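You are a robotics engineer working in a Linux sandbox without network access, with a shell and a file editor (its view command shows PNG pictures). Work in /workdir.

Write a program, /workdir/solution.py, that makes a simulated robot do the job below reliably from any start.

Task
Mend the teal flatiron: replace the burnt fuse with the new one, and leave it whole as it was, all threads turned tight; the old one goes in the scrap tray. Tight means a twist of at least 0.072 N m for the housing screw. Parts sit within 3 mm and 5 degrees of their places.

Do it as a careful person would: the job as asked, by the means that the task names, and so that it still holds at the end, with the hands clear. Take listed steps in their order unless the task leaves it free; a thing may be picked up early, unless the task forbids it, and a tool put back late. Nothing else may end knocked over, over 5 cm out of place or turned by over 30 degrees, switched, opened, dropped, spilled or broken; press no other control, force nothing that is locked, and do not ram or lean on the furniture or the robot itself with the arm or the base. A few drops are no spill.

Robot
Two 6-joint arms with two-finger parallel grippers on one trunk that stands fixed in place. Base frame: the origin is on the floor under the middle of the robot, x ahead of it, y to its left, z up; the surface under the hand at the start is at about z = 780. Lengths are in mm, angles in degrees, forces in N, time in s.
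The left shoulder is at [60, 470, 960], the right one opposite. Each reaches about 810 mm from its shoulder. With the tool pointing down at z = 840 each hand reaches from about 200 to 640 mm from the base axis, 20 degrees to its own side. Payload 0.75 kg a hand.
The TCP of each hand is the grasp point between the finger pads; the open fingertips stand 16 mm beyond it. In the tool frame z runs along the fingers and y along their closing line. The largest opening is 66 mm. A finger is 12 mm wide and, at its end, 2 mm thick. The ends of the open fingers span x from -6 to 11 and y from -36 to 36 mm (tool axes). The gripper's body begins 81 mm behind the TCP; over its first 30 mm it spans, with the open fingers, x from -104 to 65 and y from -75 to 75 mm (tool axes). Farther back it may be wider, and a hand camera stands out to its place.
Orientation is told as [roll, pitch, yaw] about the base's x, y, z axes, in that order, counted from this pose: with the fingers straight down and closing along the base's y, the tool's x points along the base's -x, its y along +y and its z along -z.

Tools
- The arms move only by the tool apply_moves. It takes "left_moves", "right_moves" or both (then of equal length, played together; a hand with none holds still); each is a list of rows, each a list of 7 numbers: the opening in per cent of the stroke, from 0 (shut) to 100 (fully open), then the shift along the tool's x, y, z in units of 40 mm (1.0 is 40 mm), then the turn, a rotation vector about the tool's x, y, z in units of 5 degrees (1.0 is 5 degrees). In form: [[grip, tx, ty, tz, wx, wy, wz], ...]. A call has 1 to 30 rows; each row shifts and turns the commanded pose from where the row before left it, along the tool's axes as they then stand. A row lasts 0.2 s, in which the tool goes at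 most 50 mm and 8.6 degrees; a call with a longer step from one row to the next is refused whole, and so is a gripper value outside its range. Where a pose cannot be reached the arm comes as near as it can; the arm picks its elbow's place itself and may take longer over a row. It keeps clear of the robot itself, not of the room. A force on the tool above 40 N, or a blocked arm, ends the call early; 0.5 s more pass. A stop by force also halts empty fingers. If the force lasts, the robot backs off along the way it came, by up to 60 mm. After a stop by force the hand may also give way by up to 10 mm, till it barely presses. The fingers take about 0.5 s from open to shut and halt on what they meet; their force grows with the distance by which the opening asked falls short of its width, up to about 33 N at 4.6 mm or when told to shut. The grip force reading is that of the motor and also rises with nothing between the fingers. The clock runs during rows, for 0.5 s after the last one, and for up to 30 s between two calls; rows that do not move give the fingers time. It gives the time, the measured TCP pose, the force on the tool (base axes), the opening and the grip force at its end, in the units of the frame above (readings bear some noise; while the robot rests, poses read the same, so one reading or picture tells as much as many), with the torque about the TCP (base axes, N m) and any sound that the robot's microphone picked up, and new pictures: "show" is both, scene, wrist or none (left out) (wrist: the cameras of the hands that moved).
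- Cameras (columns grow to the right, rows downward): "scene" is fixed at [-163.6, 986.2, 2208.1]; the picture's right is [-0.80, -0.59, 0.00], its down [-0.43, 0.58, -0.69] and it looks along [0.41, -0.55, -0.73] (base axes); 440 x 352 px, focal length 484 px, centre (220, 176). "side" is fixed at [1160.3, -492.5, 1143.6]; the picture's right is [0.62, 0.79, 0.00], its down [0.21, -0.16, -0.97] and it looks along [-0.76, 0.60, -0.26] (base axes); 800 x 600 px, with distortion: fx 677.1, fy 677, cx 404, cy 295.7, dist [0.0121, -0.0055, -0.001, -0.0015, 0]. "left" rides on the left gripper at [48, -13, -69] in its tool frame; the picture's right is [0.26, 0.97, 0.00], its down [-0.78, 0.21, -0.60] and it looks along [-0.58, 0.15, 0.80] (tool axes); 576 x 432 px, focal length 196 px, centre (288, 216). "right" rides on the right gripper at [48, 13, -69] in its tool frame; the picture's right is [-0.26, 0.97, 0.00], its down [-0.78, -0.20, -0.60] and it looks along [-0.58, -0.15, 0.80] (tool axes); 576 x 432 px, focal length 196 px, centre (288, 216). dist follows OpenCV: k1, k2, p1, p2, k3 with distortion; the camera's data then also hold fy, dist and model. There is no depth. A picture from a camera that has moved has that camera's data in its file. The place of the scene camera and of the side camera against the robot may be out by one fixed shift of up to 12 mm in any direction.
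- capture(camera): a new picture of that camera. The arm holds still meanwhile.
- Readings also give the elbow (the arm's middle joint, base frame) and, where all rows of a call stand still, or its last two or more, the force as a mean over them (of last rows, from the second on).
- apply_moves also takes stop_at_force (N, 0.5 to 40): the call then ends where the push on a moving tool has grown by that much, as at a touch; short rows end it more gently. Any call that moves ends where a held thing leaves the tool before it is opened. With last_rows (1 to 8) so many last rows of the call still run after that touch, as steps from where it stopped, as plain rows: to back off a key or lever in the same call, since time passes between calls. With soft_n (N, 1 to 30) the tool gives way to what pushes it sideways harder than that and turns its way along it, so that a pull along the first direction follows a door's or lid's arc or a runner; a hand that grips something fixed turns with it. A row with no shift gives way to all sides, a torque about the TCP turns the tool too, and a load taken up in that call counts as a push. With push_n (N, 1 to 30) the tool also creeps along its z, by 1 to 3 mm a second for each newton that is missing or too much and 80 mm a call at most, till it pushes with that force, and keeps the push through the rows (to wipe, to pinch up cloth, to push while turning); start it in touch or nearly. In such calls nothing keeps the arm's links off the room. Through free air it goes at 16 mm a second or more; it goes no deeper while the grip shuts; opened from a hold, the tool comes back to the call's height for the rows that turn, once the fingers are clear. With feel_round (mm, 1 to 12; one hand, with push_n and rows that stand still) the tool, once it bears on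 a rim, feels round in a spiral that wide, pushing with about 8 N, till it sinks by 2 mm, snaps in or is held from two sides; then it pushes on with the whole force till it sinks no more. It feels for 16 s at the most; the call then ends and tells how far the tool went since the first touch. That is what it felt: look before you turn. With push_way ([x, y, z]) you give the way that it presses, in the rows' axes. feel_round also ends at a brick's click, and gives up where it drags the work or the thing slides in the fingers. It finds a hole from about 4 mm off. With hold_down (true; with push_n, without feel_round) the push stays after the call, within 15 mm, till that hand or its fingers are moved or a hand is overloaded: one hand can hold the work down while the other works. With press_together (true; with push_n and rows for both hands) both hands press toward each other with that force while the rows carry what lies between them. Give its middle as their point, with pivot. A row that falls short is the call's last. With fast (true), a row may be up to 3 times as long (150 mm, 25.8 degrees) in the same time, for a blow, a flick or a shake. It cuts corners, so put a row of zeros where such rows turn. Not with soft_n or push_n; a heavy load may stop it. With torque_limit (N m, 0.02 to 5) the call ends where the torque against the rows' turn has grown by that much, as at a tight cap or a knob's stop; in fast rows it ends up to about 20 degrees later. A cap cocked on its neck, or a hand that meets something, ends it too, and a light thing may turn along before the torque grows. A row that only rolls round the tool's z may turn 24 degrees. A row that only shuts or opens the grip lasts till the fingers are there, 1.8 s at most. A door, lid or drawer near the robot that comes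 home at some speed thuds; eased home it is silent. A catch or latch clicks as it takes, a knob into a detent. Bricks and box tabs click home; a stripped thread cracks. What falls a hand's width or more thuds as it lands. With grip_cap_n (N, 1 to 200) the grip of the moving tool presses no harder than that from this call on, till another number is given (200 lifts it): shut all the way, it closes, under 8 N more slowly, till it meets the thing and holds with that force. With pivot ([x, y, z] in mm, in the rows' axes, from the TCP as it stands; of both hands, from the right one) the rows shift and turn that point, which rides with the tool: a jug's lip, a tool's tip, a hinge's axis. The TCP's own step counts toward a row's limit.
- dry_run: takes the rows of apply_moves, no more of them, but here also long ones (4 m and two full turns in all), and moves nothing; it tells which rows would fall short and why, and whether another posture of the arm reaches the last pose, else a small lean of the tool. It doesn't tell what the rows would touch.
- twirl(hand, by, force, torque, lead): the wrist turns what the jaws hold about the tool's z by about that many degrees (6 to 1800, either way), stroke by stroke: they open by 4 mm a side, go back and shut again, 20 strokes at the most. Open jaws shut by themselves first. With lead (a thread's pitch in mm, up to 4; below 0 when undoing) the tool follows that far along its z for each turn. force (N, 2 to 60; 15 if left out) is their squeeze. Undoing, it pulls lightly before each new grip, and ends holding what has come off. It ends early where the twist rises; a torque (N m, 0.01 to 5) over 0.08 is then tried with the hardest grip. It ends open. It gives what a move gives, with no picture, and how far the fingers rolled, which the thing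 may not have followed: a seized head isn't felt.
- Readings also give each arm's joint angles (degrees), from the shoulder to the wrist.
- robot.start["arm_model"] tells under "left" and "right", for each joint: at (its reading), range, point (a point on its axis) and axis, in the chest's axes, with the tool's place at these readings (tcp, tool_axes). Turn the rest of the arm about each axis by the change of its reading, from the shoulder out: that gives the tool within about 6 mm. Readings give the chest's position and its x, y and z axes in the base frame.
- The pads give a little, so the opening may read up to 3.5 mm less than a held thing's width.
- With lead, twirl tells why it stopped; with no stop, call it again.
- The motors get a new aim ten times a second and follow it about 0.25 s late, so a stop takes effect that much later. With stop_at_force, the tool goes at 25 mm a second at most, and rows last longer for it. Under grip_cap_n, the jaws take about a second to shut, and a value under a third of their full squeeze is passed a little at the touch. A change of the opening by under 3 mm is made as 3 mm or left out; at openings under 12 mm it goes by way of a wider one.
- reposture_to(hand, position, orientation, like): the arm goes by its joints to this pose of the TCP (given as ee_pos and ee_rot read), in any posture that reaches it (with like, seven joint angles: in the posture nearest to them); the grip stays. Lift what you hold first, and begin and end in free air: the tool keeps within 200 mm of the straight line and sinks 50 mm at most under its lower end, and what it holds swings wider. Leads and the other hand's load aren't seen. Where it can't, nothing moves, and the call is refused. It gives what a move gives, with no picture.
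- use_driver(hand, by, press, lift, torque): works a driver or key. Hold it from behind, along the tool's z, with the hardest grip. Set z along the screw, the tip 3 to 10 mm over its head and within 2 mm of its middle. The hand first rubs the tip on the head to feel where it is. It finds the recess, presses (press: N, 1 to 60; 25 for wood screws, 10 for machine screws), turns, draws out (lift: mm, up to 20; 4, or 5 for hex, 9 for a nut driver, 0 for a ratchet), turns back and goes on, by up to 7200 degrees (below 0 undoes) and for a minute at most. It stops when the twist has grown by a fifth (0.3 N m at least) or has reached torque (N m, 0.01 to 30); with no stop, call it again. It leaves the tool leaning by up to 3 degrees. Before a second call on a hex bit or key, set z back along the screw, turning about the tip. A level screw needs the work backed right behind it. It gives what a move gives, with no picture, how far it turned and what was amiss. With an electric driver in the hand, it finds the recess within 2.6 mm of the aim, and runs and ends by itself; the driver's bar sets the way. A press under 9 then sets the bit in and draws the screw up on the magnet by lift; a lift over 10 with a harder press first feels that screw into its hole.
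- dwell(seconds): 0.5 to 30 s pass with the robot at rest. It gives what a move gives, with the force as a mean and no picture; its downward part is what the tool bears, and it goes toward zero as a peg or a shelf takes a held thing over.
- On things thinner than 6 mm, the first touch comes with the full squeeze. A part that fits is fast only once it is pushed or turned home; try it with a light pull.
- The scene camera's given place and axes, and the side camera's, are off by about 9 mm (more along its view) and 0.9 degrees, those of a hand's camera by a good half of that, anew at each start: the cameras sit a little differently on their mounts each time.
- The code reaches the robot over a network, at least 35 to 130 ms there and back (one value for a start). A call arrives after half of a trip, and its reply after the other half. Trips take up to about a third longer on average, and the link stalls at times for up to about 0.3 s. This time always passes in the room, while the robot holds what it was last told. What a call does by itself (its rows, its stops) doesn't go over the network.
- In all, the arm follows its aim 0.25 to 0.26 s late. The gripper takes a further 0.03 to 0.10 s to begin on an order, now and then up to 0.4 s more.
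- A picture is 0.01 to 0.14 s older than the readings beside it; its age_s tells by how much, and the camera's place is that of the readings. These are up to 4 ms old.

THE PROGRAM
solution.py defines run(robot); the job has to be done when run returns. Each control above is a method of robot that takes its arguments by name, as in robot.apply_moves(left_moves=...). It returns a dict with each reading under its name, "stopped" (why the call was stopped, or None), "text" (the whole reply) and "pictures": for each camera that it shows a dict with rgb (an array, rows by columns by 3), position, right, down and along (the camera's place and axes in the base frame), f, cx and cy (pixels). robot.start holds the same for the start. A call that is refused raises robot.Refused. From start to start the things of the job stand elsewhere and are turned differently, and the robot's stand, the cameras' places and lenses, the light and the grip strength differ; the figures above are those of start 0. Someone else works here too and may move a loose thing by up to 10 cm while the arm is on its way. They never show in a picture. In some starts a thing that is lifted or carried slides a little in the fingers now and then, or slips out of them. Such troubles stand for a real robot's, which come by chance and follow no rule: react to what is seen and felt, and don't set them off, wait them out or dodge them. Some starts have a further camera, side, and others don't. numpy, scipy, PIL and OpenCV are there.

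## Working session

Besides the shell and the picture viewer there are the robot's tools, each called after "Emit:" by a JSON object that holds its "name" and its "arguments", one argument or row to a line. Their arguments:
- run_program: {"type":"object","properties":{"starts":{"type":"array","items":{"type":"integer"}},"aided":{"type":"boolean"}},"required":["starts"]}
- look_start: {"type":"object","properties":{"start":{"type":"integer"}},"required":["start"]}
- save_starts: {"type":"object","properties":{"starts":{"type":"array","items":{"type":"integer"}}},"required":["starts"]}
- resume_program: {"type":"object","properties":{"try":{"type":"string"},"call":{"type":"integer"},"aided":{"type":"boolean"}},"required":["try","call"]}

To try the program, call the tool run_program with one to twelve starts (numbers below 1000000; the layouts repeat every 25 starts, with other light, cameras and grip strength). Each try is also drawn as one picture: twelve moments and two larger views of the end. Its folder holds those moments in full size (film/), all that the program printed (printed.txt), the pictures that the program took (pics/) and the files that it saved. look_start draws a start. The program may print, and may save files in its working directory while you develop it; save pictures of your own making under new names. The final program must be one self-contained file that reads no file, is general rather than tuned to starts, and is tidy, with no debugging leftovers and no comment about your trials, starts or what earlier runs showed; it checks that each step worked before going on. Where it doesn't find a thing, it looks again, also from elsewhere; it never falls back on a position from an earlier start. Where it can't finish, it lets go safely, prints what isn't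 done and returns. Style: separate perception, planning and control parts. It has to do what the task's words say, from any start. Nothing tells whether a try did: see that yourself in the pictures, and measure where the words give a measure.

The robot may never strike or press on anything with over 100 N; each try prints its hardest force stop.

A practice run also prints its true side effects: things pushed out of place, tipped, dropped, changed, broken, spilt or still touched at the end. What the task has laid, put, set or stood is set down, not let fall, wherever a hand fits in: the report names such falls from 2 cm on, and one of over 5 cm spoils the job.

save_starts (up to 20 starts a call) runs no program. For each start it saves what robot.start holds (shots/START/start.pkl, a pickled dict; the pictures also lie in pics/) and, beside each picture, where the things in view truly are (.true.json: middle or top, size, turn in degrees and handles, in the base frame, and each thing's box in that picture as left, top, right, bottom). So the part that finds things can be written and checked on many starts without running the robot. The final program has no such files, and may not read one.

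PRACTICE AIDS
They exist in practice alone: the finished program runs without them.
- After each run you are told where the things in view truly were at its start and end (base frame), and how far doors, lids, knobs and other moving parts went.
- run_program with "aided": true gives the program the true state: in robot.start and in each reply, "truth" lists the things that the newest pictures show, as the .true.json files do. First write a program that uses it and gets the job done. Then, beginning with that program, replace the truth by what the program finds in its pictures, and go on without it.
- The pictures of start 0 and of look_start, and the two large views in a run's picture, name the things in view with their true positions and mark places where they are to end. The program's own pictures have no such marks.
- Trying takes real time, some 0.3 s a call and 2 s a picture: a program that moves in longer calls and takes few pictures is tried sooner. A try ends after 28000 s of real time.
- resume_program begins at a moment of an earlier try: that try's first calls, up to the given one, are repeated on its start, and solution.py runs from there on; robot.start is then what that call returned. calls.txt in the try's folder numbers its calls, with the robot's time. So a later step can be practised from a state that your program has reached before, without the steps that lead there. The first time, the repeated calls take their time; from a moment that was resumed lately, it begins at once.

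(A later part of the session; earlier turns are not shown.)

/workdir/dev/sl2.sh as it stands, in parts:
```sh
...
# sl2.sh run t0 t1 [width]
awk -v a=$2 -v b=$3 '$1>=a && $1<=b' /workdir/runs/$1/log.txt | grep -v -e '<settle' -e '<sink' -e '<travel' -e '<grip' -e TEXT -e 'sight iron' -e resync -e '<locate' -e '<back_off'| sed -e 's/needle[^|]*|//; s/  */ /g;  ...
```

```bash
cd /workdir; grep -c stand_up runs/058_*/log.txt | tr '\n' ' '; echo; for n in 125 127 129 130 133 135 147; do echo "-- $n"; awk '/== put the housing/{f=1} /== turn the nose/{f=0} f' runs/058_start$n/log.txt | grep -e '>insert' -e '<thread' -e '<sink' -e 'sight iron' -e VIEW -e 'needle_hangs' | tail -14 | sed -e 's/  */ /g; s/ sd .*//; s/\.0\b//g; s/ tz [-0-9.]*//; s/F\[[^]]*\]//' | cut -c1-170 | grep -v -e 'q0.00' -e 'left $'; awk '/== turn the rear/{f=1} f' runs/058_start$n/log.txt | grep -m1 -o 'screw \[[0-9]*, -\?[0-9]*, 85[4-9]\] y[-0-9.]* t[0-9]*'; done
```

```text
runs/058_start125/log.txt:0 runs/058_start126/log.txt:2 runs/058_start127/log.txt:0 runs/058_start128/log.txt:0 runs/058_start129/log.txt:1 runs/058_start130/log.txt:0 runs/058_start133/log.txt:0 runs/058_start135/log.txt:0 runs/058_start137/log.txt:0 runs/058_start142/log.txt:0 runs/058_start147/log.txt:3 runs/058_start148/log.txt:0 
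-- 125
1364.1 672 >insert housing [41,[54.10,0,16]] [0. 0. 0.] y-0 t0 [0. 0. 0.]
1364.1 673 VIEW 84 left housing [452, 37, 927] y91 t1| screw [450, 118, 905] y122 t1| needle [452, 91, 895] y107 t1
1379.2 687 <thread [453.3 16.4 945.7] e[-1. -0.8 -6.7 0.7 0.4 0.1]  gap 29.4 focus e[-2. 0.6 -5.7 0.7 0.4 0.1] 
1380.2 688 <sink [-2.55,False] [455.1 14.6 938.8] e[ 0.7 -2.5 -2.6 0.6 0.2 0.1]  gap 29.4 
1380.2 689 VIEW 85 left housing [454, 33, 901] y91 t1| screw [452, 114, 878] y122 t1| needle [454, 87, 869] y108 t1
1380.2 689 <needle_hangs True 
1380.2 689 >insert housing [7.70,[-13.45,0,50]] [0. 0. 0.] y-0 t0 [0. 0. 0.]
1380.2 690 VIEW 86 left needle [454, 87, 868] y108 t1
1395.9 704 <thread [453.6 17.4 914.4] e[-0.7 0.5 -4.8 0.5 0.2 -0. ]  gap 29.4 focus e[-1. 1.1 -4.8 0.5 0.2 -0. ] 
1400 708 <sink [0.72,True] [455.6 16.1 912.3] e[ 1.3 -0.8 0.7 0.4 0.2 0.2]  gap 29.4 
1407.4 715 VIEW 87 left screw [453, 116, 855] y127 t0| needle [454, 89, 843] y107 t0| soleplate [455, 20, 822] y91 t0
1407.4 715 sight iron q0.93 n187 d [ 0.6 -0.5 0.2 -0.3 0.2 0. ]
screw [456, -74, 855] y-94.0 t0
-- 127
1443.7 792 >insert housing [41,[54.10,0,16]] [0. 0. 0.] y-0 t0 [0. 0. 0.]
1443.7 793 VIEW 98 left housing [352, -19, 925] y91 t1| screw [351, 62, 901] y83 t1| needle [352, 34, 891] y67 t1
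1457.8 807 <thread [355.5 -39.1 947.4] e[ 0.2 -0.5 -7.1 1. 0.5 0.1]  gap 29.5 focus e[-0.9 1.4 -5.8 1. 0.5 0.1] 
1458.7 808 <sink [-7.03,False] [356.9 -40. 936.5] e[ 1.6 -1.4 -7. 1.5 0.8 0.1]  gap 29.5 
1458.7 809 VIEW 99 left housing [355, -19, 898] y91 t2| screw [354, 63, 877] y84 t2| needle [355, 36, 866] y67 t2
1458.7 809 <needle_hangs True 
1458.7 809 >insert housing [7.70,[-13.45,0,50]] [0. 0. 0.] y-0 t0 [0. 0. 0.]
1468.5 819 <thread [355.7 -38.3 916.8] e[ 0.3 -0.4 -4.4 0.7 0.3 -0.1]  gap 29.5 focus e[-0.1 0.6 -4.3 0.7 0.3 -0.1] 
1471.4 822 <sink [1.89,True] [356.1 -38.7 915.4] e[ 0.7 -0.7 1.9 0.8 0.4 -0. ]  gap 29.5 
1478.3 829 VIEW 101 left screw [353, 64, 855] y84 t0| needle [354, 37, 843] y67 t0
1478.3 829 sight iron q0.89 n184 d [-0. 0.7 0.3 -0.1 0.2 -0. ]
screw [356, -123, 855] y-130.0 t0
-- 129
1282.6 682 >insert housing [41,[54.10,0,16]] [0. 0. 0.] y0 t0 [0. 0. 0.]
1282.6 683 VIEW 86 left housing [401, 40, 928] y91 t2| screw [401, 121, 906] y-23 t2| needle [399, 96, 896] y104 t2
1297.2 697 <thread [404.9 14.9 940.4] e[ 0.1 0.4 -9.7 1.3 0.5 0.1]  gap 29.4 focus e[-1. 2.7 -8. 1.3 0.5 0.1] 
1298.2 698 <sink [-6.23,False] [405.8 12. 932.9] e[ 1. -2.5 -6.2 1.2 0.5 0. ]  gap 29.4 
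1298.2 699 VIEW 87 left housing [405, 35, 897] y91 t2| screw [405, 116, 875] y-23 t2| needle [404, 90, 865] y100 t2
1298.2 699 <needle_hangs True 
1298.2 699 >insert housing [7.70,[-13.45,0,50]] [0. 0. 0.] y0 t0 [0. 0. 0.]
1298.2 700 VIEW 88 left housing [405, 35, 896] y91 t2| needle [404, 91, 865] y100 t2
1313.1 714 <thread [405.2 13.7 913.9] e[ 0.3 -0.9 -2.9 0.2 0.3 -0.1]  gap 29.4 focus e[-0. -0.6 -2.9 0.2 0.3 -0.1] 
1316.1 717 <sink [0.84,True] [406.3 14.1 910. ] e[ 1.4 -0.4 0.8 0.3 0.3 -0.1]  gap 29.4 
1323.3 724 VIEW 89 left screw [405, 118, 855] y-28 t0| needle [405, 91, 843] y101 t0| soleplate [406, 23, 822] y91 t0
1323.3 724 sight iron q0.87 n207 d [ 1. -0.1 0.2 -0.1 0.1 -0.1]
screw [404, -68, 856] y70.0 t47
-- 130
1485.8 876 >insert housing [41,[54.10,0,16]] [ 0. 0. -0.] y0 t0 [0. 0. 0.]
1485.8 877 VIEW 102 left housing [354, 131, 932] y90 t1| screw [354, 213, 909] y23 t1| needle [354, 185, 899] y95 t1
1500.5 891 <thread [351.4 109.3 946.1] e[ 0.4 -1.1 -4.5 0.6 0.2 -0.1]  gap 29.6 focus e[ 0.1 0.1 -3.7 0.6 0.2 -0.1] 
1502.5 893 <sink [-2.55,False] [351.8 109. 937. ] e[ 0.9 -1.4 -2.6 1.1 0.5 -0.1]  gap 29.6 
1502.5 894 VIEW 103 left housing [355, 130, 902] y90 t1| screw [356, 212, 880] y23 t1| needle [356, 184, 869] y94 t1
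1502.5 894 <needle_hangs True 
1502.5 894 >insert housing [7.70,[-13.45,0,50]] [ 0. 0. -0.] y0 t0 [0. 0. 0.]
1511.4 903 <thread [350.7 110.1 915.1] e[-0.4 -0.3 -2.1 0.2 0.4 -0.1]  gap 29.6 focus e[-0.8 -0.1 -2.1 0.2 0.4 -0.1] 
1515.5 907 <sink [0.49,True] [352.3 110.3 910. ] e[ 1.3 -0.1 0.5 0.5 0.3 -0.2]  gap 29.6 
1522.7 914 VIEW 105 left screw [356, 212, 855] y23 t0| needle [355, 186, 843] y94 t0
1522.7 914 sight iron q0.92 n216 d [ 0.8 0. 0.3 -0.1 0.3 -0.4]
screw [356, 27, 855] y112.0 t0
-- 133
1613.5 918 >insert housing [41,[54.10,0,16]] [0. 0. 0.] y-0 t0 [0. 0. 0.]
1613.5 919 VIEW 109 left housing [506, 134, 927] y89 t0| screw [507, 214, 903] y179 t0| needle [505, 189, 894] y100 t0
1627.6 933 <thread [504.8 117.5 940.2] e[ 0. -1.1 -10.9 1. 0.8 -0. ]  gap 29.4 focus e[-1.4 0.7 -9.6 1. 0.8 -0. ] 
1627.6 933 <sink [0.09,False] [504.8 117.5 940.2] e[ 0. -1.1 0.1 1. 0.8 -0. ]  gap 29.4 
1627.6 934 VIEW 110 left housing [507, 132, 905] y90 t1| screw [508, 213, 882] y180 t1| needle [506, 188, 872] y100 t1
1627.6 934 <needle_hangs True 
1627.6 934 >insert housing [7.70,[-13.45,0,50]] [0. 0. 0.] y-0 t0 [0. 0. 0.]
1627.6 935 VIEW 111 left housing [507, 132, 904] y90 t1
1634.3 941 <thread [504.8 118.8 910.9] e[ 0. 0.4 -6.8 0.6 0.9 -0.1]  gap 29.4 focus e[-1. 1.2 -6.7 0.6 0.9 -0.1] 
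1636.2 943 <sink [0.20,True] [505.5 118.9 910.2] e[0.8 0.4 0.2 0.6 0.8 0.1]  gap 29.4 
1643 950 VIEW 112 left screw [507, 215, 855] y177 t0| needle [507, 188, 843] y100 t0
1643 950 sight iron q0.93 n206 d [-0.3 0.5 -0.1 -0.1 0.2 -0.1]
screw [506, 30, 855] y129.0 t0
-- 135
1290 691 >insert housing [41,[54.10,0,16]] [0. 0. 0.] y-0 t0 [0. 0. 0.]
1290 692 VIEW 88 left housing [357, 36, 929] y91 t1| needle [355, 92, 896] y109 t1
1304.9 706 <thread [354.6 9. 944.2] e[ 2.7 -3. -8.2 1.1 0.8 0.2]  gap 29.4 focus e[ 1. -0.9 -6.7 1.1 0.8 0.2] 
1308 709 <sink [-0.09,False] [355. 7.1 941.3] e[ 3.1 -4.9 -0.1 -0.3 -0.1 0.2]  gap 29.4 
1308 710 VIEW 89 left housing [360, 29, 904] y91 t0| needle [358, 85, 871] y106 t3
1308 710 <needle_hangs True 
1308 710 >insert housing [7.70,[-13.45,0,50]] [0. 0. 0.] y-0 t0 [0. 0. 0.]
1319.4 721 <thread [351.7 12.8 914.4] e[-0.2 0.7 -4.8 0.7 0.4 0.1]  gap 29.4 focus e[-0.7 1.6 -4.6 0.7 0.4 0.1] 
1322.5 724 <sink [0.59,True] [351.8 9.7 912. ] e[-0. -2.4 0.6 0.2 0.2 0. ]  gap 29.4 
1329.8 731 VIEW 91 left needle [355, 87, 843] y105 t0| soleplate [356, 19, 822] y91 t0
1329.8 731 sight iron q0.93 n202 d [-0.5 -2. 0.4 -0.2 0.2 -0.2]
screw [357, -72, 855] y110.0 t0
-- 147
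1848.2 917 >insert housing [41,[54.10,0,16]] [0. 0. 0.] y-0 t0 [0. 0. 0.]
1848.2 918 VIEW 109 left housing [505, 183, 928] y90 t1| screw [506, 265, 905] y6 t1| needle [506, 239, 895] y99 t1
1855.7 925 <thread [505.5 158.4 942.4] e[-0.6 0.2 -5. 0.6 0.8 -0.2]  gap 27.9 focus e[-1.7 1.4 -4.2 0.6 0.8 -0.2] 
1856.7 926 <sink [-1.90,False] [506.8 157.9 934.5] e[ 0.8 -0.3 -1.9 1. 1. 0.2]  gap 27.9 
1856.7 927 VIEW 110 left housing [505, 183, 901] y90 t1| screw [506, 264, 879] y6 t1| needle [506, 238, 869] y99 t1
1856.7 927 <needle_hangs True 
1856.7 927 >insert housing [7.70,[-13.45,0,50]] [0. 0. 0.] y-0 t0 [0. 0. 0.]
1862.6 933 <thread [506.2 158.5 908.4] e[ 0.2 0.2 -5.7 0.5 0.9 -0. ]  gap 27.9 focus e[-1. 0.8 -5.6 0.5 0.9 -0. ] 
1863.6 934 <sink [1.52,True] [506.9 157.9 907.9] e[ 0.8 -0.5 1.5 0.4 0.7 0.2]  gap 27.9 
1870.7 941 VIEW 112 left screw [501, 267, 856] y17 t49| needle [505, 238, 843] y99 t0
1870.7 941 sight iron q0.93 n209 d [-1.2 0.5 0.2 -0.2 0.2 0.3]
```

```bash
cd /workdir; cat src/c_shapes.py
```

```text
class Solid:
    """A convex piece of a thing. A crisp one is measured by its outline, and by its creases if they show."""

    def __init__(self, colour, *corners, crisp=True, creases=True):
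        self.colour, self.crisp, self.creases = colour, crisp, creases
        self.corners = np.vstack(corners)
        self.middle = (self.corners.min(0) + self.corners.max(0)) / 2
        self.radius = np.linalg.norm(self.corners - self.middle, axis=1).max()
        self.hull = ConvexHull(self.corners)
        self.planes = np.unique(self.hull.equations.round(5), axis=0)

    def edges(self, spacing):
        """Points along the edges, the edges' directions there and the planes of the two faces that meet."""
        hull = self.hull
        face, slot = np.nonzero(hull.neighbors > np.arange(len(hull.neighbors))[:, None])
        sides = hull.equations[np.c_[face, hull.neighbors[face, slot]]]
        first, second = (self.corners[hull.simplices[face, (slot + k) % 3]] for k in (1, 2))
        lengths = np.linalg.norm(second - first, axis=1)
        bent = np.sum(sides[:, 0, :3] * sides[:, 1, :3], axis=1) < 0.99999
        counts = np.maximum(lengths / spacing, 1).astype(int) * (bent & (lengths > 0.6))
        edge = np.repeat(np.arange(len(face)), counts)
        share = (np.arange(len(edge)) - (np.cumsum(counts) - counts)[edge] + 0.5) / counts[edge]
        return first[edge] + (second - first)[edge] * share[:, None], unit(second - first)[edge], sides[edge]


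class Shape:
    """A rigid part made of solids, with points along its edges to measure it by and to keep clear of."""

    def __init__(self, *solids):
        self.solids = solids
        self.corners = np.vstack([solid.corners for solid in solids])
        edges = [solid.edges(2.5) for solid in solids]
        points, self.tangents, self.sides = (np.vstack(each) for each in zip(*edges))
        counts = [len(each[0]) for each in edges]
        self.points, self.crisp = points, np.repeat([solid.crisp for solid in solids], counts)
        self.sharp = (np.repeat([solid.creases for solid in solids], counts)
                      & (np.sum(self.sides[:, 0, :3] * self.sides[:, 1, :3], axis=1) < 0.45))
        self.low, self.high = self.corners.min(0), self.corners.max(0)
        self.skin = points[np.unique(points // 6, axis=0, return_index=True)[1]]


PAINT = 0.1


def box(xs, ys, zs):
    ys = ys if np.ndim(ys) else (-ys, ys)
    return np.array(list(itertools.product(xs, ys, zs)), float)


def rod(x, y, radius, zs):
    angles = np.linspace(0, 2 * np.pi, 16, endpoint=False)
    return np.vstack([np.c_[x + radius * np.cos(angles), y + radius * np.sin(angles), np.full(16, z)] for z in zs])


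def mark(x, y, radius, z):
    return rod(x, y, radius, (z, z + PAINT))


def layer(xs, widths, zs, between=(0, 1), inner=None):
    """Corners of a boat-shaped layer, from its half widths at even steps along x."""
    shares = np.linspace(*between, 15 if between == (0, 1) else 6)
    x = xs[0] + shares * (xs[1] - xs[0])
    y = CubicSpline(np.linspace(0, 1, len(widths)), widths)(shares)
    other = -y if inner is None else np.full(len(y), inner)
    return np.vstack([np.c_[x, side, np.full(len(x), z)] for z in zs for side in (y, other)])


def rounded(xs, half_width, radius, zs):
    return np.vstack([rod(x, y, radius, zs) for x in (xs[0] + radius, xs[1] - radius)
                      for y in (radius - half_width, half_width - radius)])


def mirrored(corners):
    return corners * (1, -1, 1)


WOOD, TEAL, WHITE, RED = (165, 153, 125), (50, 135, 135), (215, 208, 198), (185, 65, 62)
BLACK, BLUE, STEEL, BRASS = (60, 62, 72), (165, 190, 195), (150, 148, 143), (150, 120, 45)
DARK, SOOT, PINK, BROWN = (36, 36, 36), (55, 45, 38), (185, 105, 90), (150, 115, 80)

# All parts of the iron are given where they sit in it: x toward its nose, z up from the job board.
SCREWS = {"rear": -107.9, "nose": 81}
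NEEDLE_X, FUSE_X = 54.1, -70.8
FLOOR, POST_TOP, SKIRT_TOP, BOX_TOP, TANK_TOP, DECK, HANDLE_TOP = 12.9, 58.2, 29.8, 43.9, 55.0, 62.0, 133.3

BOARD = Shape(Solid(WOOD, box((-403.1, 377.2), (-219.9, 100.0), (-11.4, 0))))


def holder_walls(inner=(6.3, 18.3), outer=(8.5, 20.3), top=15.0):
    for side in (1, -1):
        yield box((FUSE_X + side * inner[0], FUSE_X + side * outer[0]), outer[1], (FLOOR, top))
        yield box((FUSE_X - outer[0], FUSE_X + outer[0]), (side * inner[1], side * outer[1]), (FLOOR, top))


def fuse_piece(ys):
    half = 6.2
    return box((FUSE_X - half, FUSE_X + half), ys, (FLOOR, 23.9))


SOLEPLATE = Shape(
    Solid(STEEL, layer((-113.3, 111.5), (47.4, 51.7, 51.1, 44.3, 28.4, 3.5), (0, 6.8)), creases=False),
    Solid(STEEL, layer((-108.0, 98.0), (40.0, 45.0, 44.5, 39.0, 25.0, 2.0), (0, FLOOR)), crisp=False),
    Solid(PINK, box((6.9,), 35.6, (FLOOR, FLOOR + PAINT)), box((69.9,), 13.9, (FLOOR, FLOOR + PAINT))),
    Solid(BRASS, rod(NEEDLE_X, 0, 7.1, (FLOOR, 18.5))),
    *(Solid(BRASS, mark(-95.9, side * 28.5, 3.4, 19.0)) for side in (1, -1)),
    *(Solid(BRASS, wall, creases=False) for wall in holder_walls()),
    *(Solid(STEEL, rod(x, 0, 4.9, (FLOOR, POST_TOP)), creases=False) for x in SCREWS.values()),
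    *(Solid(DARK, mark(x, 0, 2.8, POST_TOP)) for x in SCREWS.values()),
    Solid(DARK, box((-140.7, -123.6), 29.8, (7.0, 19.7)), creases=False),
    Solid(STEEL, box((-134.0, -131.9), 12.0, (19, 38.0))))

FUSE_END, FUSE_CAP = 18.1, 12.5
BURNT_FUSE = Shape(Solid(SOOT, fuse_piece(FUSE_END), creases=False))
NEW_FUSE = Shape(
    Solid(WHITE, fuse_piece(FUSE_CAP)),
    *(Solid(BRASS, fuse_piece((side * FUSE_CAP, side * FUSE_END)), creases=False) for side in (1, -1)))

SKIRT = Shape(
    Solid(BLACK, layer((-123.6, 124.9), (54.9, 60.2, 60.0, 51.9, 33.4, 3.6), (SKIRT_TOP,)),
          layer((-123.4, 125.2), (55.0, 59.8, 59.9, 51.5, 32.5, 3.3), (6.2,))),
    Solid(BLACK, box((-42.8, 7.2), 14.0, (SKIRT_TOP,)), box((-43.5, 5.2), 12.1, (BOX_TOP,))),
    Solid(DARK, mark(-8.0, 0, 7.0, BOX_TOP)),
    Solid(DARK, box((-34.0, -26.0), 7.0, (BOX_TOP, BOX_TOP + PAINT))),
    Solid(DARK, mark(NEEDLE_X, 0, 4.4, SKIRT_TOP)))


def tank_layer(between, inner=None):
    return layer((-95.6, 68.8), (47.2, 49.4, 49.1, 45.5, 37.3, 24.3), (SKIRT_TOP, TANK_TOP), between, inner)


TANK_OPENING, TANK_SLOT = (31.4 / 100, 62.9 / 100), 15.0
TANK = Shape(
    Solid(BLUE, tank_layer((0, TANK_OPENING[0]))),
    Solid(BLUE, tank_layer((TANK_OPENING[1], 1))),
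    Solid(BLUE, tank_layer(TANK_OPENING, TANK_SLOT)),
    Solid(BLUE, mirrored(tank_layer(TANK_OPENING, TANK_SLOT))),
    Solid(RED, rod(NEEDLE_X, 0, 7.9, (TANK_TOP, TANK_TOP + 1))),
    Solid(BLACK, mark(NEEDLE_X, 0, 4, TANK_TOP + 1), crisp=False))

HOUSING = Shape(
    Solid(TEAL, layer((-122.5, 122.4), (53.2, 58.6, 58.4, 50.6, 32.7, 3.8), (29.5,)),
          layer((-119.5, 118.5), (49.8, 55.0, 54.6, 46.9, 29.3, 2.1), (59.3,)),
          layer((-115.4, 111.0), (44.3, 49.6, 51.7, 43.8, 24.9, 0.1), (DECK,))),
    Solid(TEAL, rounded((-91, 38), 42, 16, (61,)), rounded((-90, 36), 37, 18, (75,)), crisp=False),
    Solid(WHITE, rounded((-89, 34), 34, 20, (76,)), rounded((-88, 26), 16, 11, (113,)), crisp=False),
    Solid(TEAL, rounded((-88, 26), 16, 11, (113,)), rounded((-87, 24), 13, 10, (123,)), crisp=False),
    Solid(TEAL, rounded((-88.1, -40), 14.1, 6.8, (122.7,)), rod(10.2, 0, 14.4, (122.8,)),
          rounded((-87.7, -40), 14.6, 9.4, (125.9,)), rod(6.2, 0, 14.8, (126.0,)),
          rounded((-85.7, -40), 13.8, 10.7, (130.0,)), rod(1.7, 0, 13.9, (130.6,)),
          rounded((-76.3, -40), 10.0, 7.4, (133.4,)), rod(0.1, 0, 9.9, (133.2,)), creases=False))

HANDLE = Shape(*HOUSING.solids[1:])

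NEEDLE = Shape(Solid(RED, rod(NEEDLE_X, 0, 10.9, (61.4, 80.8)), rod(NEEDLE_X, 0, 9.1, (81.7,))))

LOOSE_NEEDLE = Shape(Solid(RED, rod(NEEDLE_X, 0, 3, (16, DECK)), crisp=False),
                     Solid(RED, rod(NEEDLE_X, 0, 12, (DECK, 88)), crisp=False))

HEEL_FACES = -140.4, -126.4
HEEL = Shape(
    Solid(WHITE, box(HEEL_FACES, 42.6, (18.8,)), box(HEEL_FACES, 44.8, (26.4,)), box(HEEL_FACES, 44.5, (42.9,)),
          box(HEEL_FACES, 35.4, (95.8,)), box(HEEL_FACES, 30.1, (102.3,)), box(HEEL_FACES, 22.9, (104.3,))),
    Solid(WHITE, box((-130, -93.3), 29.9, (62.4, 70.9))),
    Solid(DARK, mark(85.0, 0, 8.0, HEEL_FACES[0] - PAINT)[:, ::-1]))

HEADS = {end: Shape(Solid(STEEL, rod(x, 0, 3.9, (DECK, 65.2)), creases=False))
         for end, x in SCREWS.items()}

TRAY_FLOOR, TRAY_RIM = 4.0, rounded((-48.8, 48.8), 38.6, 6.1, (0, 20.6))
TRAY = Shape(Solid(RED, rounded((-48.8, 48.8), 38.6, 6.1, (0, TRAY_FLOOR)), creases=False),
             *(Solid(RED, TRAY_RIM[side * TRAY_RIM[:, axis] > inner], creases=False)
               for side in (1, -1) for axis, inner in enumerate((44.7, 34.5))))

# The finger on the tool's +y side when the hand is shut.
FINGER_WAIST = box((-14.3, 15.9), (3.6, 17.7), (-20,))
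FINGER = Shape(
    Solid(DARK, box((-1.5, 8.4), (0.2, 1.9), (16.7,)), FINGER_WAIST, creases=False),
    Solid(DARK, FINGER_WAIST, box((-20, 21), (1, 26), (-36,)), box((-28, 28), (1, 29), (-58, -78)), crisp=False))
PALM = Shape(Solid(DARK, box((-104, 65), 80, (-76, -210))), Solid(DARK, box((38, 62), 30, (-61, -76))))

# Room that one hand leaves round the other.
OTHER_HAND = Shape(Solid(DARK, box((-12, 19), 12, (20,)), box((-44, 44), 45, (-60,))),
                   Solid(DARK, box((-122, 83), 98, (-56, -230))))

# Room that the hands stay out of without looking: behind the board, and while travelling close over it.
BACKDROP = Shape(Solid(DARK, box((-500, 500), (-400, -245), (-12, 260))))
ODDS_AND_ENDS = Shape(Solid(DARK, box((-500, 500), (-400, 200), (-12, 24))))
```

```bash
cd /workdir; cat src/c_vision.py
```

```text
EDGE_TRUST = 0.5
UNSEEN = 0.12


def tone(rgb):
    return np.log(np.asarray(rgb, np.float32) + 10)


def likeness(tones, wanted):
    """How well colours agree, from 0 to 1. Light and shade count less than hue."""
    gap = tones - wanted
    level = gap.mean(-1)
    allowed = 0.07 + 0.3 * np.linalg.norm(wanted - wanted.mean(-1, keepdims=True), axis=-1)
    hue = np.sum((gap - level[..., None]) ** 2, axis=-1) / allowed ** 2
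    return 1 / (1 + hue + (level / 0.45) ** 2)


class Thing:
    """Shapes that move as one, and where they are."""

    def __init__(self, shapes, pose, name=""):
        self.shapes, self.pose, self.name = list(shapes), pose, name

    @property
    def solids(self):
        return [solid for shape in self.shapes for solid in shape.solids]

    @property
    def corners(self):
        return np.vstack([shape.corners for shape in self.shapes])

    @property
    def middle(self):
        corners = self.corners
        return (corners.min(0) + corners.max(0)) / 2

    @property
    def foot(self):
        """The height, in its own frame, of what it stands on."""
        return self.shapes[0].corners[:, 2].min()

    @property
    def place(self):
        return apply(self.pose, self.middle)

    @property
    def size(self):
        return np.linalg.norm(np.ptp(self.corners, axis=0))

    @property
    def fewest_edges(self):
        """How many edge points have to be in view to tell it from something else."""
        return 0.4 * self.size

    @property
    def headings(self):
        """The turns at which to try it in a search: half a circle if both its ends look alike."""
        return range(0, 180 if self.shapes[0] in (NEW_FUSE, BURNT_FUSE, TRAY) else 360, 12)

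    def at(self, pose):
        return Thing(self.shapes, pose)


def fingers_of(tool, gap):
    return [Thing([FINGER], tool @ np.diag([1.0, side, 1.0, 1.0]) @ frame((0, gap / 2, 0))) for side in (1, -1)]


def cast(origin, rays, things):
    """Follows unit rays to what they hit first: its distance, its colour, the light on it, the thing's index."""
    count = len(rays)
    depth, colour, light, owner = np.full(count, np.inf), np.zeros((count, 3)), np.ones(count), np.full(count, -1)
    for index, thing in enumerate(things):
        eye, ways = apply(inverse(thing.pose), origin), rays @ thing.pose[:3, :3]
        for solid in thing.solids:
            toward = solid.middle - eye
            near = np.flatnonzero(toward @ toward - (ways @ toward) ** 2 < solid.radius ** 2)
            slope = ways[near] @ solid.planes[:, :3].T
            reach = -(solid.planes[:, :3] @ eye + solid.planes[:, 3]) / np.where(slope == 0, 1e-12, slope)
            entries = np.where(slope < 0, reach, -np.inf)
            entry = entries.max(1)
            hit = (entry > 0) & (entry < np.where(slope >= 0, reach, np.inf).min(1)) & (entry < depth[near])
            near = near[hit]
            depth[near], colour[near], owner[near] = entry[hit], solid.colour, index
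            light[near] = 0.7 + 0.3 * solid.planes[entries[hit].argmax(1), :3] @ thing.pose[2, :3]
    return depth, colour, light, owner


class View:
    """What a hand's camera sees at given joint readings and opening."""

    def __init__(self, picture, calibration, q, gap):
        self.rgb = picture["rgb"]
        self.f, self.centre = picture["f"], np.array([picture["cx"], picture["cy"]])
        self.size = np.array(self.rgb.shape[1::-1])
        self.calibration, self.q, self.gap = calibration, q, gap
        self.refresh()

    def refresh(self):
        self.camera, self.tool = self.calibration.camera(self.q), self.calibration.tool(self.q)
        self.eye = self.camera[:3, 3]
        self.fingers = fingers_of(self.tool, self.gap)

    def project(self, points, camera=None):
        camera = self.camera if camera is None else camera
        local = (points - camera[:3, 3]) @ camera[:3, :3]
        return local[..., :2] / np.maximum(local[..., 2:], 1e-3) * self.f + self.centre

    def rays(self, pixels):
        return unit(np.c_[(pixels - self.centre) / self.f, np.ones(len(pixels))]) @ self.camera[:3, :3].T

    def inside(self, pixels, margin=4):
        return ((pixels > margin) & (pixels < self.size - margin)).all(-1)

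    def colours(self, pixels):
        grid = (pixels - 0.5).astype(np.float32).reshape(len(pixels), -1, 2)
        found = cv2.remap(self.rgb, grid, None, cv2.INTER_LINEAR, borderMode=cv2.BORDER_REPLICATE)
        return found.reshape(*pixels.shape[:-1], 3)

    def pixel_grid(self, step):
        return np.mgrid[step / 2:self.size[0]:step, step / 2:self.size[1]:step].reshape(2, -1).T

    def develop(self, gains):
        """Smooths the grain and applies colour gains."""
        self.rgb = cv2.GaussianBlur(self.rgb.astype(np.float32), (0, 0), 0.6) * np.float32(gains)

    def balance(self, board, others):
        """Takes the camera's colour cast and exposure out, going by the bare board. Returns the gains."""
        pixels = self.pixel_grid(10)
        bare = cast(self.eye, self.rays(pixels), [board] + others + self.fingers)[3] == 0
        if bare.sum() >= 25:
            gains = np.array(WOOD) / np.maximum(np.median(self.colours(pixels[bare]), axis=0), 1)
            if np.ptp(np.log(gains)) < 0.45 and abs(np.log(gains.mean())) < 0.8:
                self.rgb = self.rgb * np.float32(gains)
                return gains
        return np.ones(3)


class Outline:
    """The edge points of a thing that a view should show, and where it does show them."""

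    def __init__(self, view, thing, others):
        self.view = view
        eye = np.r_[apply(inverse(thing.pose), view.eye), 1]
        facing = np.vstack([shape.sides @ eye for shape in thing.shapes]) > 0
        sharp = np.concatenate([shape.sharp for shape in thing.shapes])
        crisp = np.concatenate([shape.crisp for shape in thing.shapes])
        index = np.flatnonzero(crisp & ((facing[:, 0] != facing[:, 1]) | (facing.all(1) & sharp)))
        points = np.vstack([shape.points for shape in thing.shapes])[index]
        tangents = np.vstack([shape.tangents for shape in thing.shapes])[index]
        places = apply(thing.pose, points)
        pixels = view.project(places)
        along = view.project(apply(thing.pose, points + 0.1 * tangents)) - pixels
        normals = unit(along)[:, ::-1] * (1, -1)
        distance = np.linalg.norm(places - view.eye, axis=1)
        keep = np.flatnonzero(view.inside(pixels) & (np.linalg.norm(along, axis=1) * distance > 0.03 * view.f))
        scene = [thing] + others
        keep = keep[cast(view.eye, view.rays(pixels[keep]), scene)[0] > distance[keep] - 0.8]
        keep = keep[np.unique(np.c_[pixels[keep] // 3, np.abs(normals[keep, 0]) > 0.7], axis=0, return_index=True)[1]]
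        probes = (pixels[keep, None] + normals[keep, None] * np.array([[-1.5], [1.5], [-4], [4]])).reshape(-1, 2)
        depth, colour, light, owner = cast(view.eye, view.rays(probes), scene)
        hidden = ((owner > 0) & (depth < np.repeat(distance[keep], 4) - 3)).reshape(-1, 4).any(1)
        known, wanted = (owner >= 0).reshape(-1, 4), tone(colour * light[:, None]).reshape(-1, 4, 3)
        clear = ~hidden & (np.linalg.norm(wanted[:, 0] - wanted[:, 1], axis=1) > 0.15)
        keep, known, wanted = keep[clear], known[clear], wanted[clear]
        self.points, self.normals, self.pixels = points[keep], normals[keep], pixels[keep]
        self.known, self.wanted = known[:, :2], wanted[:, :2]
        crowded = (np.linalg.norm(wanted[:, :2] - wanted[:, 2:], axis=2) > 0.5).any(1)
        self.worth = np.where(crowded, 0.35, 1.0)
        self.weights = np.zeros(len(keep))

    def search(self, reach):
        """Looks across each edge, so many pixels either way, for a step between the colours that belong there."""
        if not len(self.points):
            return self
        steps = np.arange(-reach - 3, reach + 4)
        line = self.pixels[:, None] + self.normals[:, None] * steps[:, None]
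        along = self.normals[:, None, ::-1] * (1, -1)
        profile = sum(self.view.colours(line + along * k) for k in (-1, 0, 1)) / 3
        slope = np.linalg.norm(profile[:, 2:] - profile[:, :-2], axis=2)[:, 1:-1]
        before, at, after = slope[:, :-2], slope[:, 1:-1], slope[:, 2:]
        tones = tone(profile)
        sides = tones[:, 1:-5], tones[:, 5:-1]
        change = sides[1] - sides[0]
        strength = np.linalg.norm(change, axis=2)
        score = np.minimum(strength / 0.25, 1) * (strength > 0.06) * (at >= before) * (at > after)
        for k in (0, 1):
            fits = likeness(sides[k], self.wanted[:, None, k])
            score *= np.where(self.known[:, k, None], 0.2 + 0.8 * fits, 0.7) ** 0.7
        agreement = np.sum(unit(change) * unit(self.wanted[:, 1] - self.wanted[:, 0])[:, None], axis=2)
        score *= np.where(self.known.all(1)[:, None], np.clip(0.55 + 0.6 * agreement, 0.15, 1), 1)
        best = np.arange(len(score)), (score * np.sqrt(at) * np.exp(-(steps[3:-3] / (reach + 1)) ** 2)).argmax(1)
        fine = 0.5 * (after[best] - before[best]) / np.maximum(2 * at[best] - before[best] - after[best], 1e-3)
        self.pixels = self.pixels + self.normals * (steps[3:-3][best[1]] + np.clip(fine, -0.5, 0.5))[:, None]
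        self.weights = np.minimum(score[best] / 0.35, 1) * self.worth
        return self

    def misses(self, pose, camera=None):
        """Pixels by which the edges found lie off those of the thing at a pose."""
        return np.sum((self.view.project(apply(pose, self.points), camera) - self.pixels) * self.normals, axis=1)

    def doubt(self, thing, spread):
        """How unsure the thing's pose would remain if all these edges were found."""
        covariance = robust_fit(lambda change: self.misses(moved(thing.pose, thing.middle, change)),
                                self.worth, np.zeros(6), np.array(spread, float), 1, rounds=1)[1]
        return np.sqrt(np.diag(covariance))


def robust_fit(misses, weights, values, spread, scale, rounds=3):
    """Values, expected within their spread of zero, that make most of the misses small; and their covariance."""
    now = misses(values)
    jacobian = np.column_stack([(misses(values + step) - now) / 0.01 for step in np.diag(spread) * 0.01])
    for _ in range(rounds):
        trust = weights / (1 + (now / scale) ** 2) ** 2 * EDGE_TRUST
        system = jacobian.T @ (jacobian * trust[:, None]) + np.eye(len(values))
        values = values - spread * np.linalg.solve(system, jacobian.T @ (now * trust) + values / spread)
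        now = misses(values)
    return values, np.linalg.inv(system) * np.outer(spread, spread)


def moved(pose, pivot, change):
    """A pose after a shift and a turn about a pivot, all in its own axes."""
    return pose @ frame(pivot + change[:3], turn(change[3:])) @ frame(-pivot)


class Sighting:
    """A thing's pose as fitted to its edges in some views, and how well they bear it out."""

    def __init__(self, views, thing, others, spread, reaches=(8, 5, 3, 2), pivot=None):
        pivot = thing.middle if pivot is None else pivot
        change, self.pose = np.zeros(6), thing.pose
        for reach in reaches:
            self.outlines = [Outline(view, thing.at(self.pose), others + view.fingers).search(reach) for view in views]
            weights = np.concatenate([outline.weights for outline in self.outlines])
            change, covariance = robust_fit(lambda c: self.misses(moved(thing.pose, pivot, c)), weights, change,
                                            np.array(spread, float), 0.6 * reach)
            self.pose = moved(thing.pose, pivot, change)
        self.count = len(weights)
        worth = sum(outline.worth.sum() for outline in self.outlines)
        self.quality = float(np.sum(weights * (np.abs(self.misses(self.pose)) < 1.2)) / (worth + 4))
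        self.doubt = np.sqrt(np.diag(covariance))

    @property
    def borne_out(self):
        return self.quality > 0.5 or self.quality > 0.38 and self.count > 200

    def misses(self, pose):
        return np.concatenate([outline.misses(pose) for outline in self.outlines])


def patches(eye, thing, board):
    """Spots on a thing and on the board round it, as seen from a point, and their colours."""
    middle, radius = thing.place, thing.size * 0.6
    across = np.linalg.svd((middle - eye)[None])[2][1:]
    rays = unit(middle - eye + np.mgrid[-1:1:26j, -1:1:26j].reshape(2, -1).T @ across * radius)
    depth, colour, _, owner = cast(eye, rays, [thing])
    own = owner == 0
    round_it = ndimage.binary_dilation(own.reshape(26, 26), iterations=2).ravel() & ~own & (rays[:, 2] < -0.1)
    depth[round_it], colour[round_it] = (board.pose[2, 3] - eye[2]) / rays[round_it, 2], WOOD
    used = own | round_it
    return eye + rays[used] * depth[used, None], colour[used]


def candidates(views, thing, board, screens, radius, turns, count=4):
    """The poses within a radius and a set of turns at which a thing's colours fit the views best."""
    size, middle = thing.size, thing.place
    step = np.clip(size / 20, 3, 10)
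    axis = np.arange(-(radius // step), radius // step + 1) * step
    shifts = np.stack(np.meshgrid(axis, axis, [0], indexing="ij"), -1).reshape(-1, 3)
    poses = [frame(middle, turn([0, 0, angle])) @ frame(-middle) @ thing.pose for angle in turns]
    scores = np.zeros((len(poses), len(shifts)))
    for view in views:
        covered = cast(view.eye, view.rays(view.pixel_grid(4)), screens + view.fingers)[3] >= 0
        shown = np.kron(~covered.reshape(view.size // 4).T, np.ones((4, 4), bool))
        tones = tone(view.rgb)
        fits = {colour: likeness(tones, tone(np.array(colour) * 0.9)) ** 2
                for colour in {solid.colour for solid in thing.solids} | {WOOD}}
        maps = {colour: np.float32(np.where(shown, fit / (sum(fits.values()) + 0.06), UNSEEN))
                for colour, fit in fits.items()}
        moves = np.float32(shifts @ view.camera[:3, :3])[:, None]
        for score, pose in zip(scores, poses):
            places, colours = patches(view.eye, thing.at(pose), board)
            kinds, kind, counts = np.unique(colours, axis=0, return_inverse=True, return_counts=True)
            for index, colour in enumerate(map(tuple, kinds)):
                local = np.float32(apply(inverse(view.camera), places[kind.ravel() == index])) + moves
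                pixels = local[..., :2] / np.maximum(local[..., 2:], 1) * np.float32(view.f) + np.float32(view.centre)
                found = np.concatenate([cv2.remap(maps[colour], part, None, cv2.INTER_NEAREST, borderValue=UNSEEN)
                                        for part in np.array_split(pixels, len(pixels) // 30000 + 1)])
                score += np.log(found.mean(1) + 0.02) * np.sqrt(counts[index]) / np.sqrt(counts).sum()
    scores = np.exp(scores / len(views))
    found = []
    for _ in range(count):
        k, i = np.unravel_index(scores.argmax(), scores.shape)
        if scores[k, i] > 1.5 * UNSEEN:
            found.append((scores[k, i], shifted(poses[k], shifts[i])))
        scores[np.ix_(np.abs(wrap(np.array(turns) - turns[k])) < 35,
                      np.linalg.norm(shifts - shifts[i], axis=1) < size / 4)] = -1
    return found


def find_head(view, place, reach=10.0):
    """Where, level with a place and near it, a screw's head shows as a disc on the teal deck; or None."""
    step = 0.3
    axis = np.arange(-reach - 6, reach + 6, step)
    places = place + np.stack(np.meshgrid(axis, axis, [0], indexing="ij"), -1)[:, :, 0]
    tones = tone(view.colours(view.project(places)))
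    teal = np.clip((tones[..., 1:].mean(-1) - tones[..., 0]) / 0.4, 0, 1)
    shown = cast(view.eye, unit(places.reshape(-1, 3) - view.eye), view.fingers)[3].reshape(teal.shape) < 0
    shown = np.float32(ndimage.binary_erosion(shown, iterations=2))
    radius = np.hypot(*np.mgrid[-20:21, -20:21]) * step

    def mean(zone, if_hidden):
        kernel = np.float32(zone / zone.sum())
        return (cv2.filter2D(teal * shown, -1, kernel) + 0.03 * if_hidden) / (cv2.filter2D(shown, -1, kernel) + 0.03)

    contrast = (mean((radius > 4.1) & (radius < 5.9), 0) - mean(radius < 3.9, 1))[20:-20, 20:-20]
    best = np.unravel_index(contrast.argmax(), contrast.shape)
    return places[20:-20, 20:-20][best] if contrast[best] > 0.4 else None


def calibrate(calibration, outlines, finger_outlines, things, spreads, scale):
    """Fits an arm's calibration, and the poses of some things, to edges found in its views.

    outlines holds one list of Outlines for each thing; finger_outlines holds (Outline, which finger).
    """
    count = len(calibration.SPREAD)
    views = {id(outline.view): outline.view for group in outlines for outline in group}

    def poses(values):
        return [moved(thing.pose, thing.middle, change) for thing, change in zip(things, values[count:].reshape(-1, 6))]

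    def misses(values):
        cameras = {key: calibration.camera(view.q, values[:count]) for key, view in views.items()}
        mount = calibration.camera_in_tool(values[:count])
        return np.concatenate(
            [outline.misses(pose, cameras[id(outline.view)])
             for group, pose in zip(outlines, poses(values)) for outline in group]
            + [outline.misses(fingers_of(np.eye(4), outline.view.gap)[k].pose, mount) for outline, k in finger_outlines])

    weights = np.concatenate([outline.weights * 0.3 for group in outlines for outline in group]
                             + [outline.weights * 0.3 for outline, _ in finger_outlines])
    values = robust_fit(misses, weights, np.r_[calibration.values, np.zeros(6 * len(things))],
                        np.r_[calibration.SPREAD, np.ravel(spreads)], scale)[0]
    calibration.values = values[:count]
    for thing, pose in zip(things, poses(values)):
        thing.pose = pose
    for view in views.values():
        view.refresh()


class BoardMap:
    """Which cells of the job board were last seen bare."""

    CELL = 5.0

    def __init__(self, board):
        self.board = board
        low, high = board.corners.min(0), board.corners.max(0)
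        grid = np.mgrid[low[0] + 2:high[0]:self.CELL, low[1] + 2:high[1]:self.CELL, 0:1]
        self.cells = np.moveaxis(grid, 0, -1)[:, :, 0]
        self.bare = np.zeros(self.cells.shape[:2], bool)
        self.steepness = np.zeros(self.bare.shape)

    def update(self, view, things):
        """Takes in a view, except where one from more straight above has told already."""
        places = apply(self.board.pose, self.cells)
        rays = unit(places - view.eye)
        seen = view.inside(view.project(places)) & (np.linalg.norm(places - view.eye, axis=2) < 620)
        seen[seen] = cast(view.eye, rays[seen], things + view.fingers)[3] < 0
        steepness = -rays[..., 2]
        seen = ndimage.binary_erosion(seen, iterations=2, border_value=1)
        seen &= steepness > np.clip(self.steepness, 0.4, 0.8)
        spots = places[:, :, None] + box((-2, 0, 2), (-2, 0, 2), (0,))
        gap = tone(view.colours(view.project(spots))) - tone(WOOD)
        levels = gap.mean(-1)
        level, hue = levels.mean(-1), np.linalg.norm((gap - levels[..., None]).mean(-2), axis=-1)
        bare = (hue < 0.085) & (level > -0.5) & (level < 0.2) & (np.ptp(levels, axis=-1) < 0.2)
        self.bare[seen], self.steepness[seen] = bare[seen], steepness[seen]

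    def covered(self, thing, margin):
        """The cells under a thing, and those within a margin of it."""
        corners = apply(inverse(self.board.pose) @ thing.pose, thing.corners)[:, :2]
        sides = ConvexHull(corners).equations
        return (self.cells[..., :2] @ sides[:, :2].T + sides[:, 2]).max(-1) < margin


class Bench:
    """What is known of the things at the bench, kept up to date from views."""

    LYING = (4, 4, 1.0, 0.4, 0.4, 3)
    CLOSE = (2, 2, 1.0, 0.4, 0.4, 1.5)
    UNSURE = (8, 8, 10, 4, 4, 6)
    FAR = (22, 16, 12, 10, 8, 6, 5, 4, 3, 2)

    def __init__(self, iron):
        self.iron = iron
        self.board = Thing([BOARD], iron.pose)
        self.map = BoardMap(self.board)
        self.loose, self.hands = [], []

    def others(self, *left_out):
        return [thing for thing in [self.iron] + self.loose + self.hands if thing not in left_out]

    def laid(self, thing, place, yaw, on=None):
        """The pose of a thing that stands on the board, or at a height, with its middle over a place."""
        height = self.board.pose[2, 3] if on is None else on
        return frame((place[0], place[1], height), turn([0, 0, yaw])) @ frame(-np.r_[thing.middle[:2], thing.foot])

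    def ground(self, thing):
        """The height of what a thing stands on: the board, or the floor of the tray."""
        in_tray = any(TRAY in other.shapes and np.linalg.norm(other.place - thing.place) < 40
                      for other in self.others(thing))
        return self.board.pose[2, 3] + TRAY_FLOOR * in_tray

    def sighting(self, thing, views, spread, pose=None, **options):
        return Sighting(views, thing if pose is None else thing.at(pose), self.others(thing) + [self.board],
                        spread, **options)

    def confirm(self, thing, views, spread=LYING):
        """Corrects a thing's pose if the views show it about where it was."""
        level = self.laid(thing, thing.place, heading(thing.pose), self.ground(thing))
        seen = self.sighting(thing, views, spread, level)
        if not seen.borne_out:
            return False
        thing.pose = seen.pose
        return True

    def seek(self, thing, views, radius, turns=range(0, 360, 12), spread=LYING, reaches=(8, 5, 3, 2)):
        """Searches the views for a thing that may have been shifted and turned."""
        best, best_pose = 0, None
        for score, pose in candidates(views, thing, self.board, [], radius, turns):
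            pose = self.sighting(thing, views, np.multiply(spread, (2, 2, 1.5, 1.2, 1.2, 2.5)), pose,
                                 reaches=reaches).pose
            seen = self.sighting(thing, views, spread, pose, reaches=(4, 2, 2))
            if seen.quality > 0.55 and seen.count >= thing.fewest_edges and seen.quality + score > best:
                best, best_pose = seen.quality + score, seen.pose
        if best_pose is not None:
            thing.pose = best_pose
        return best_pose is not None
```

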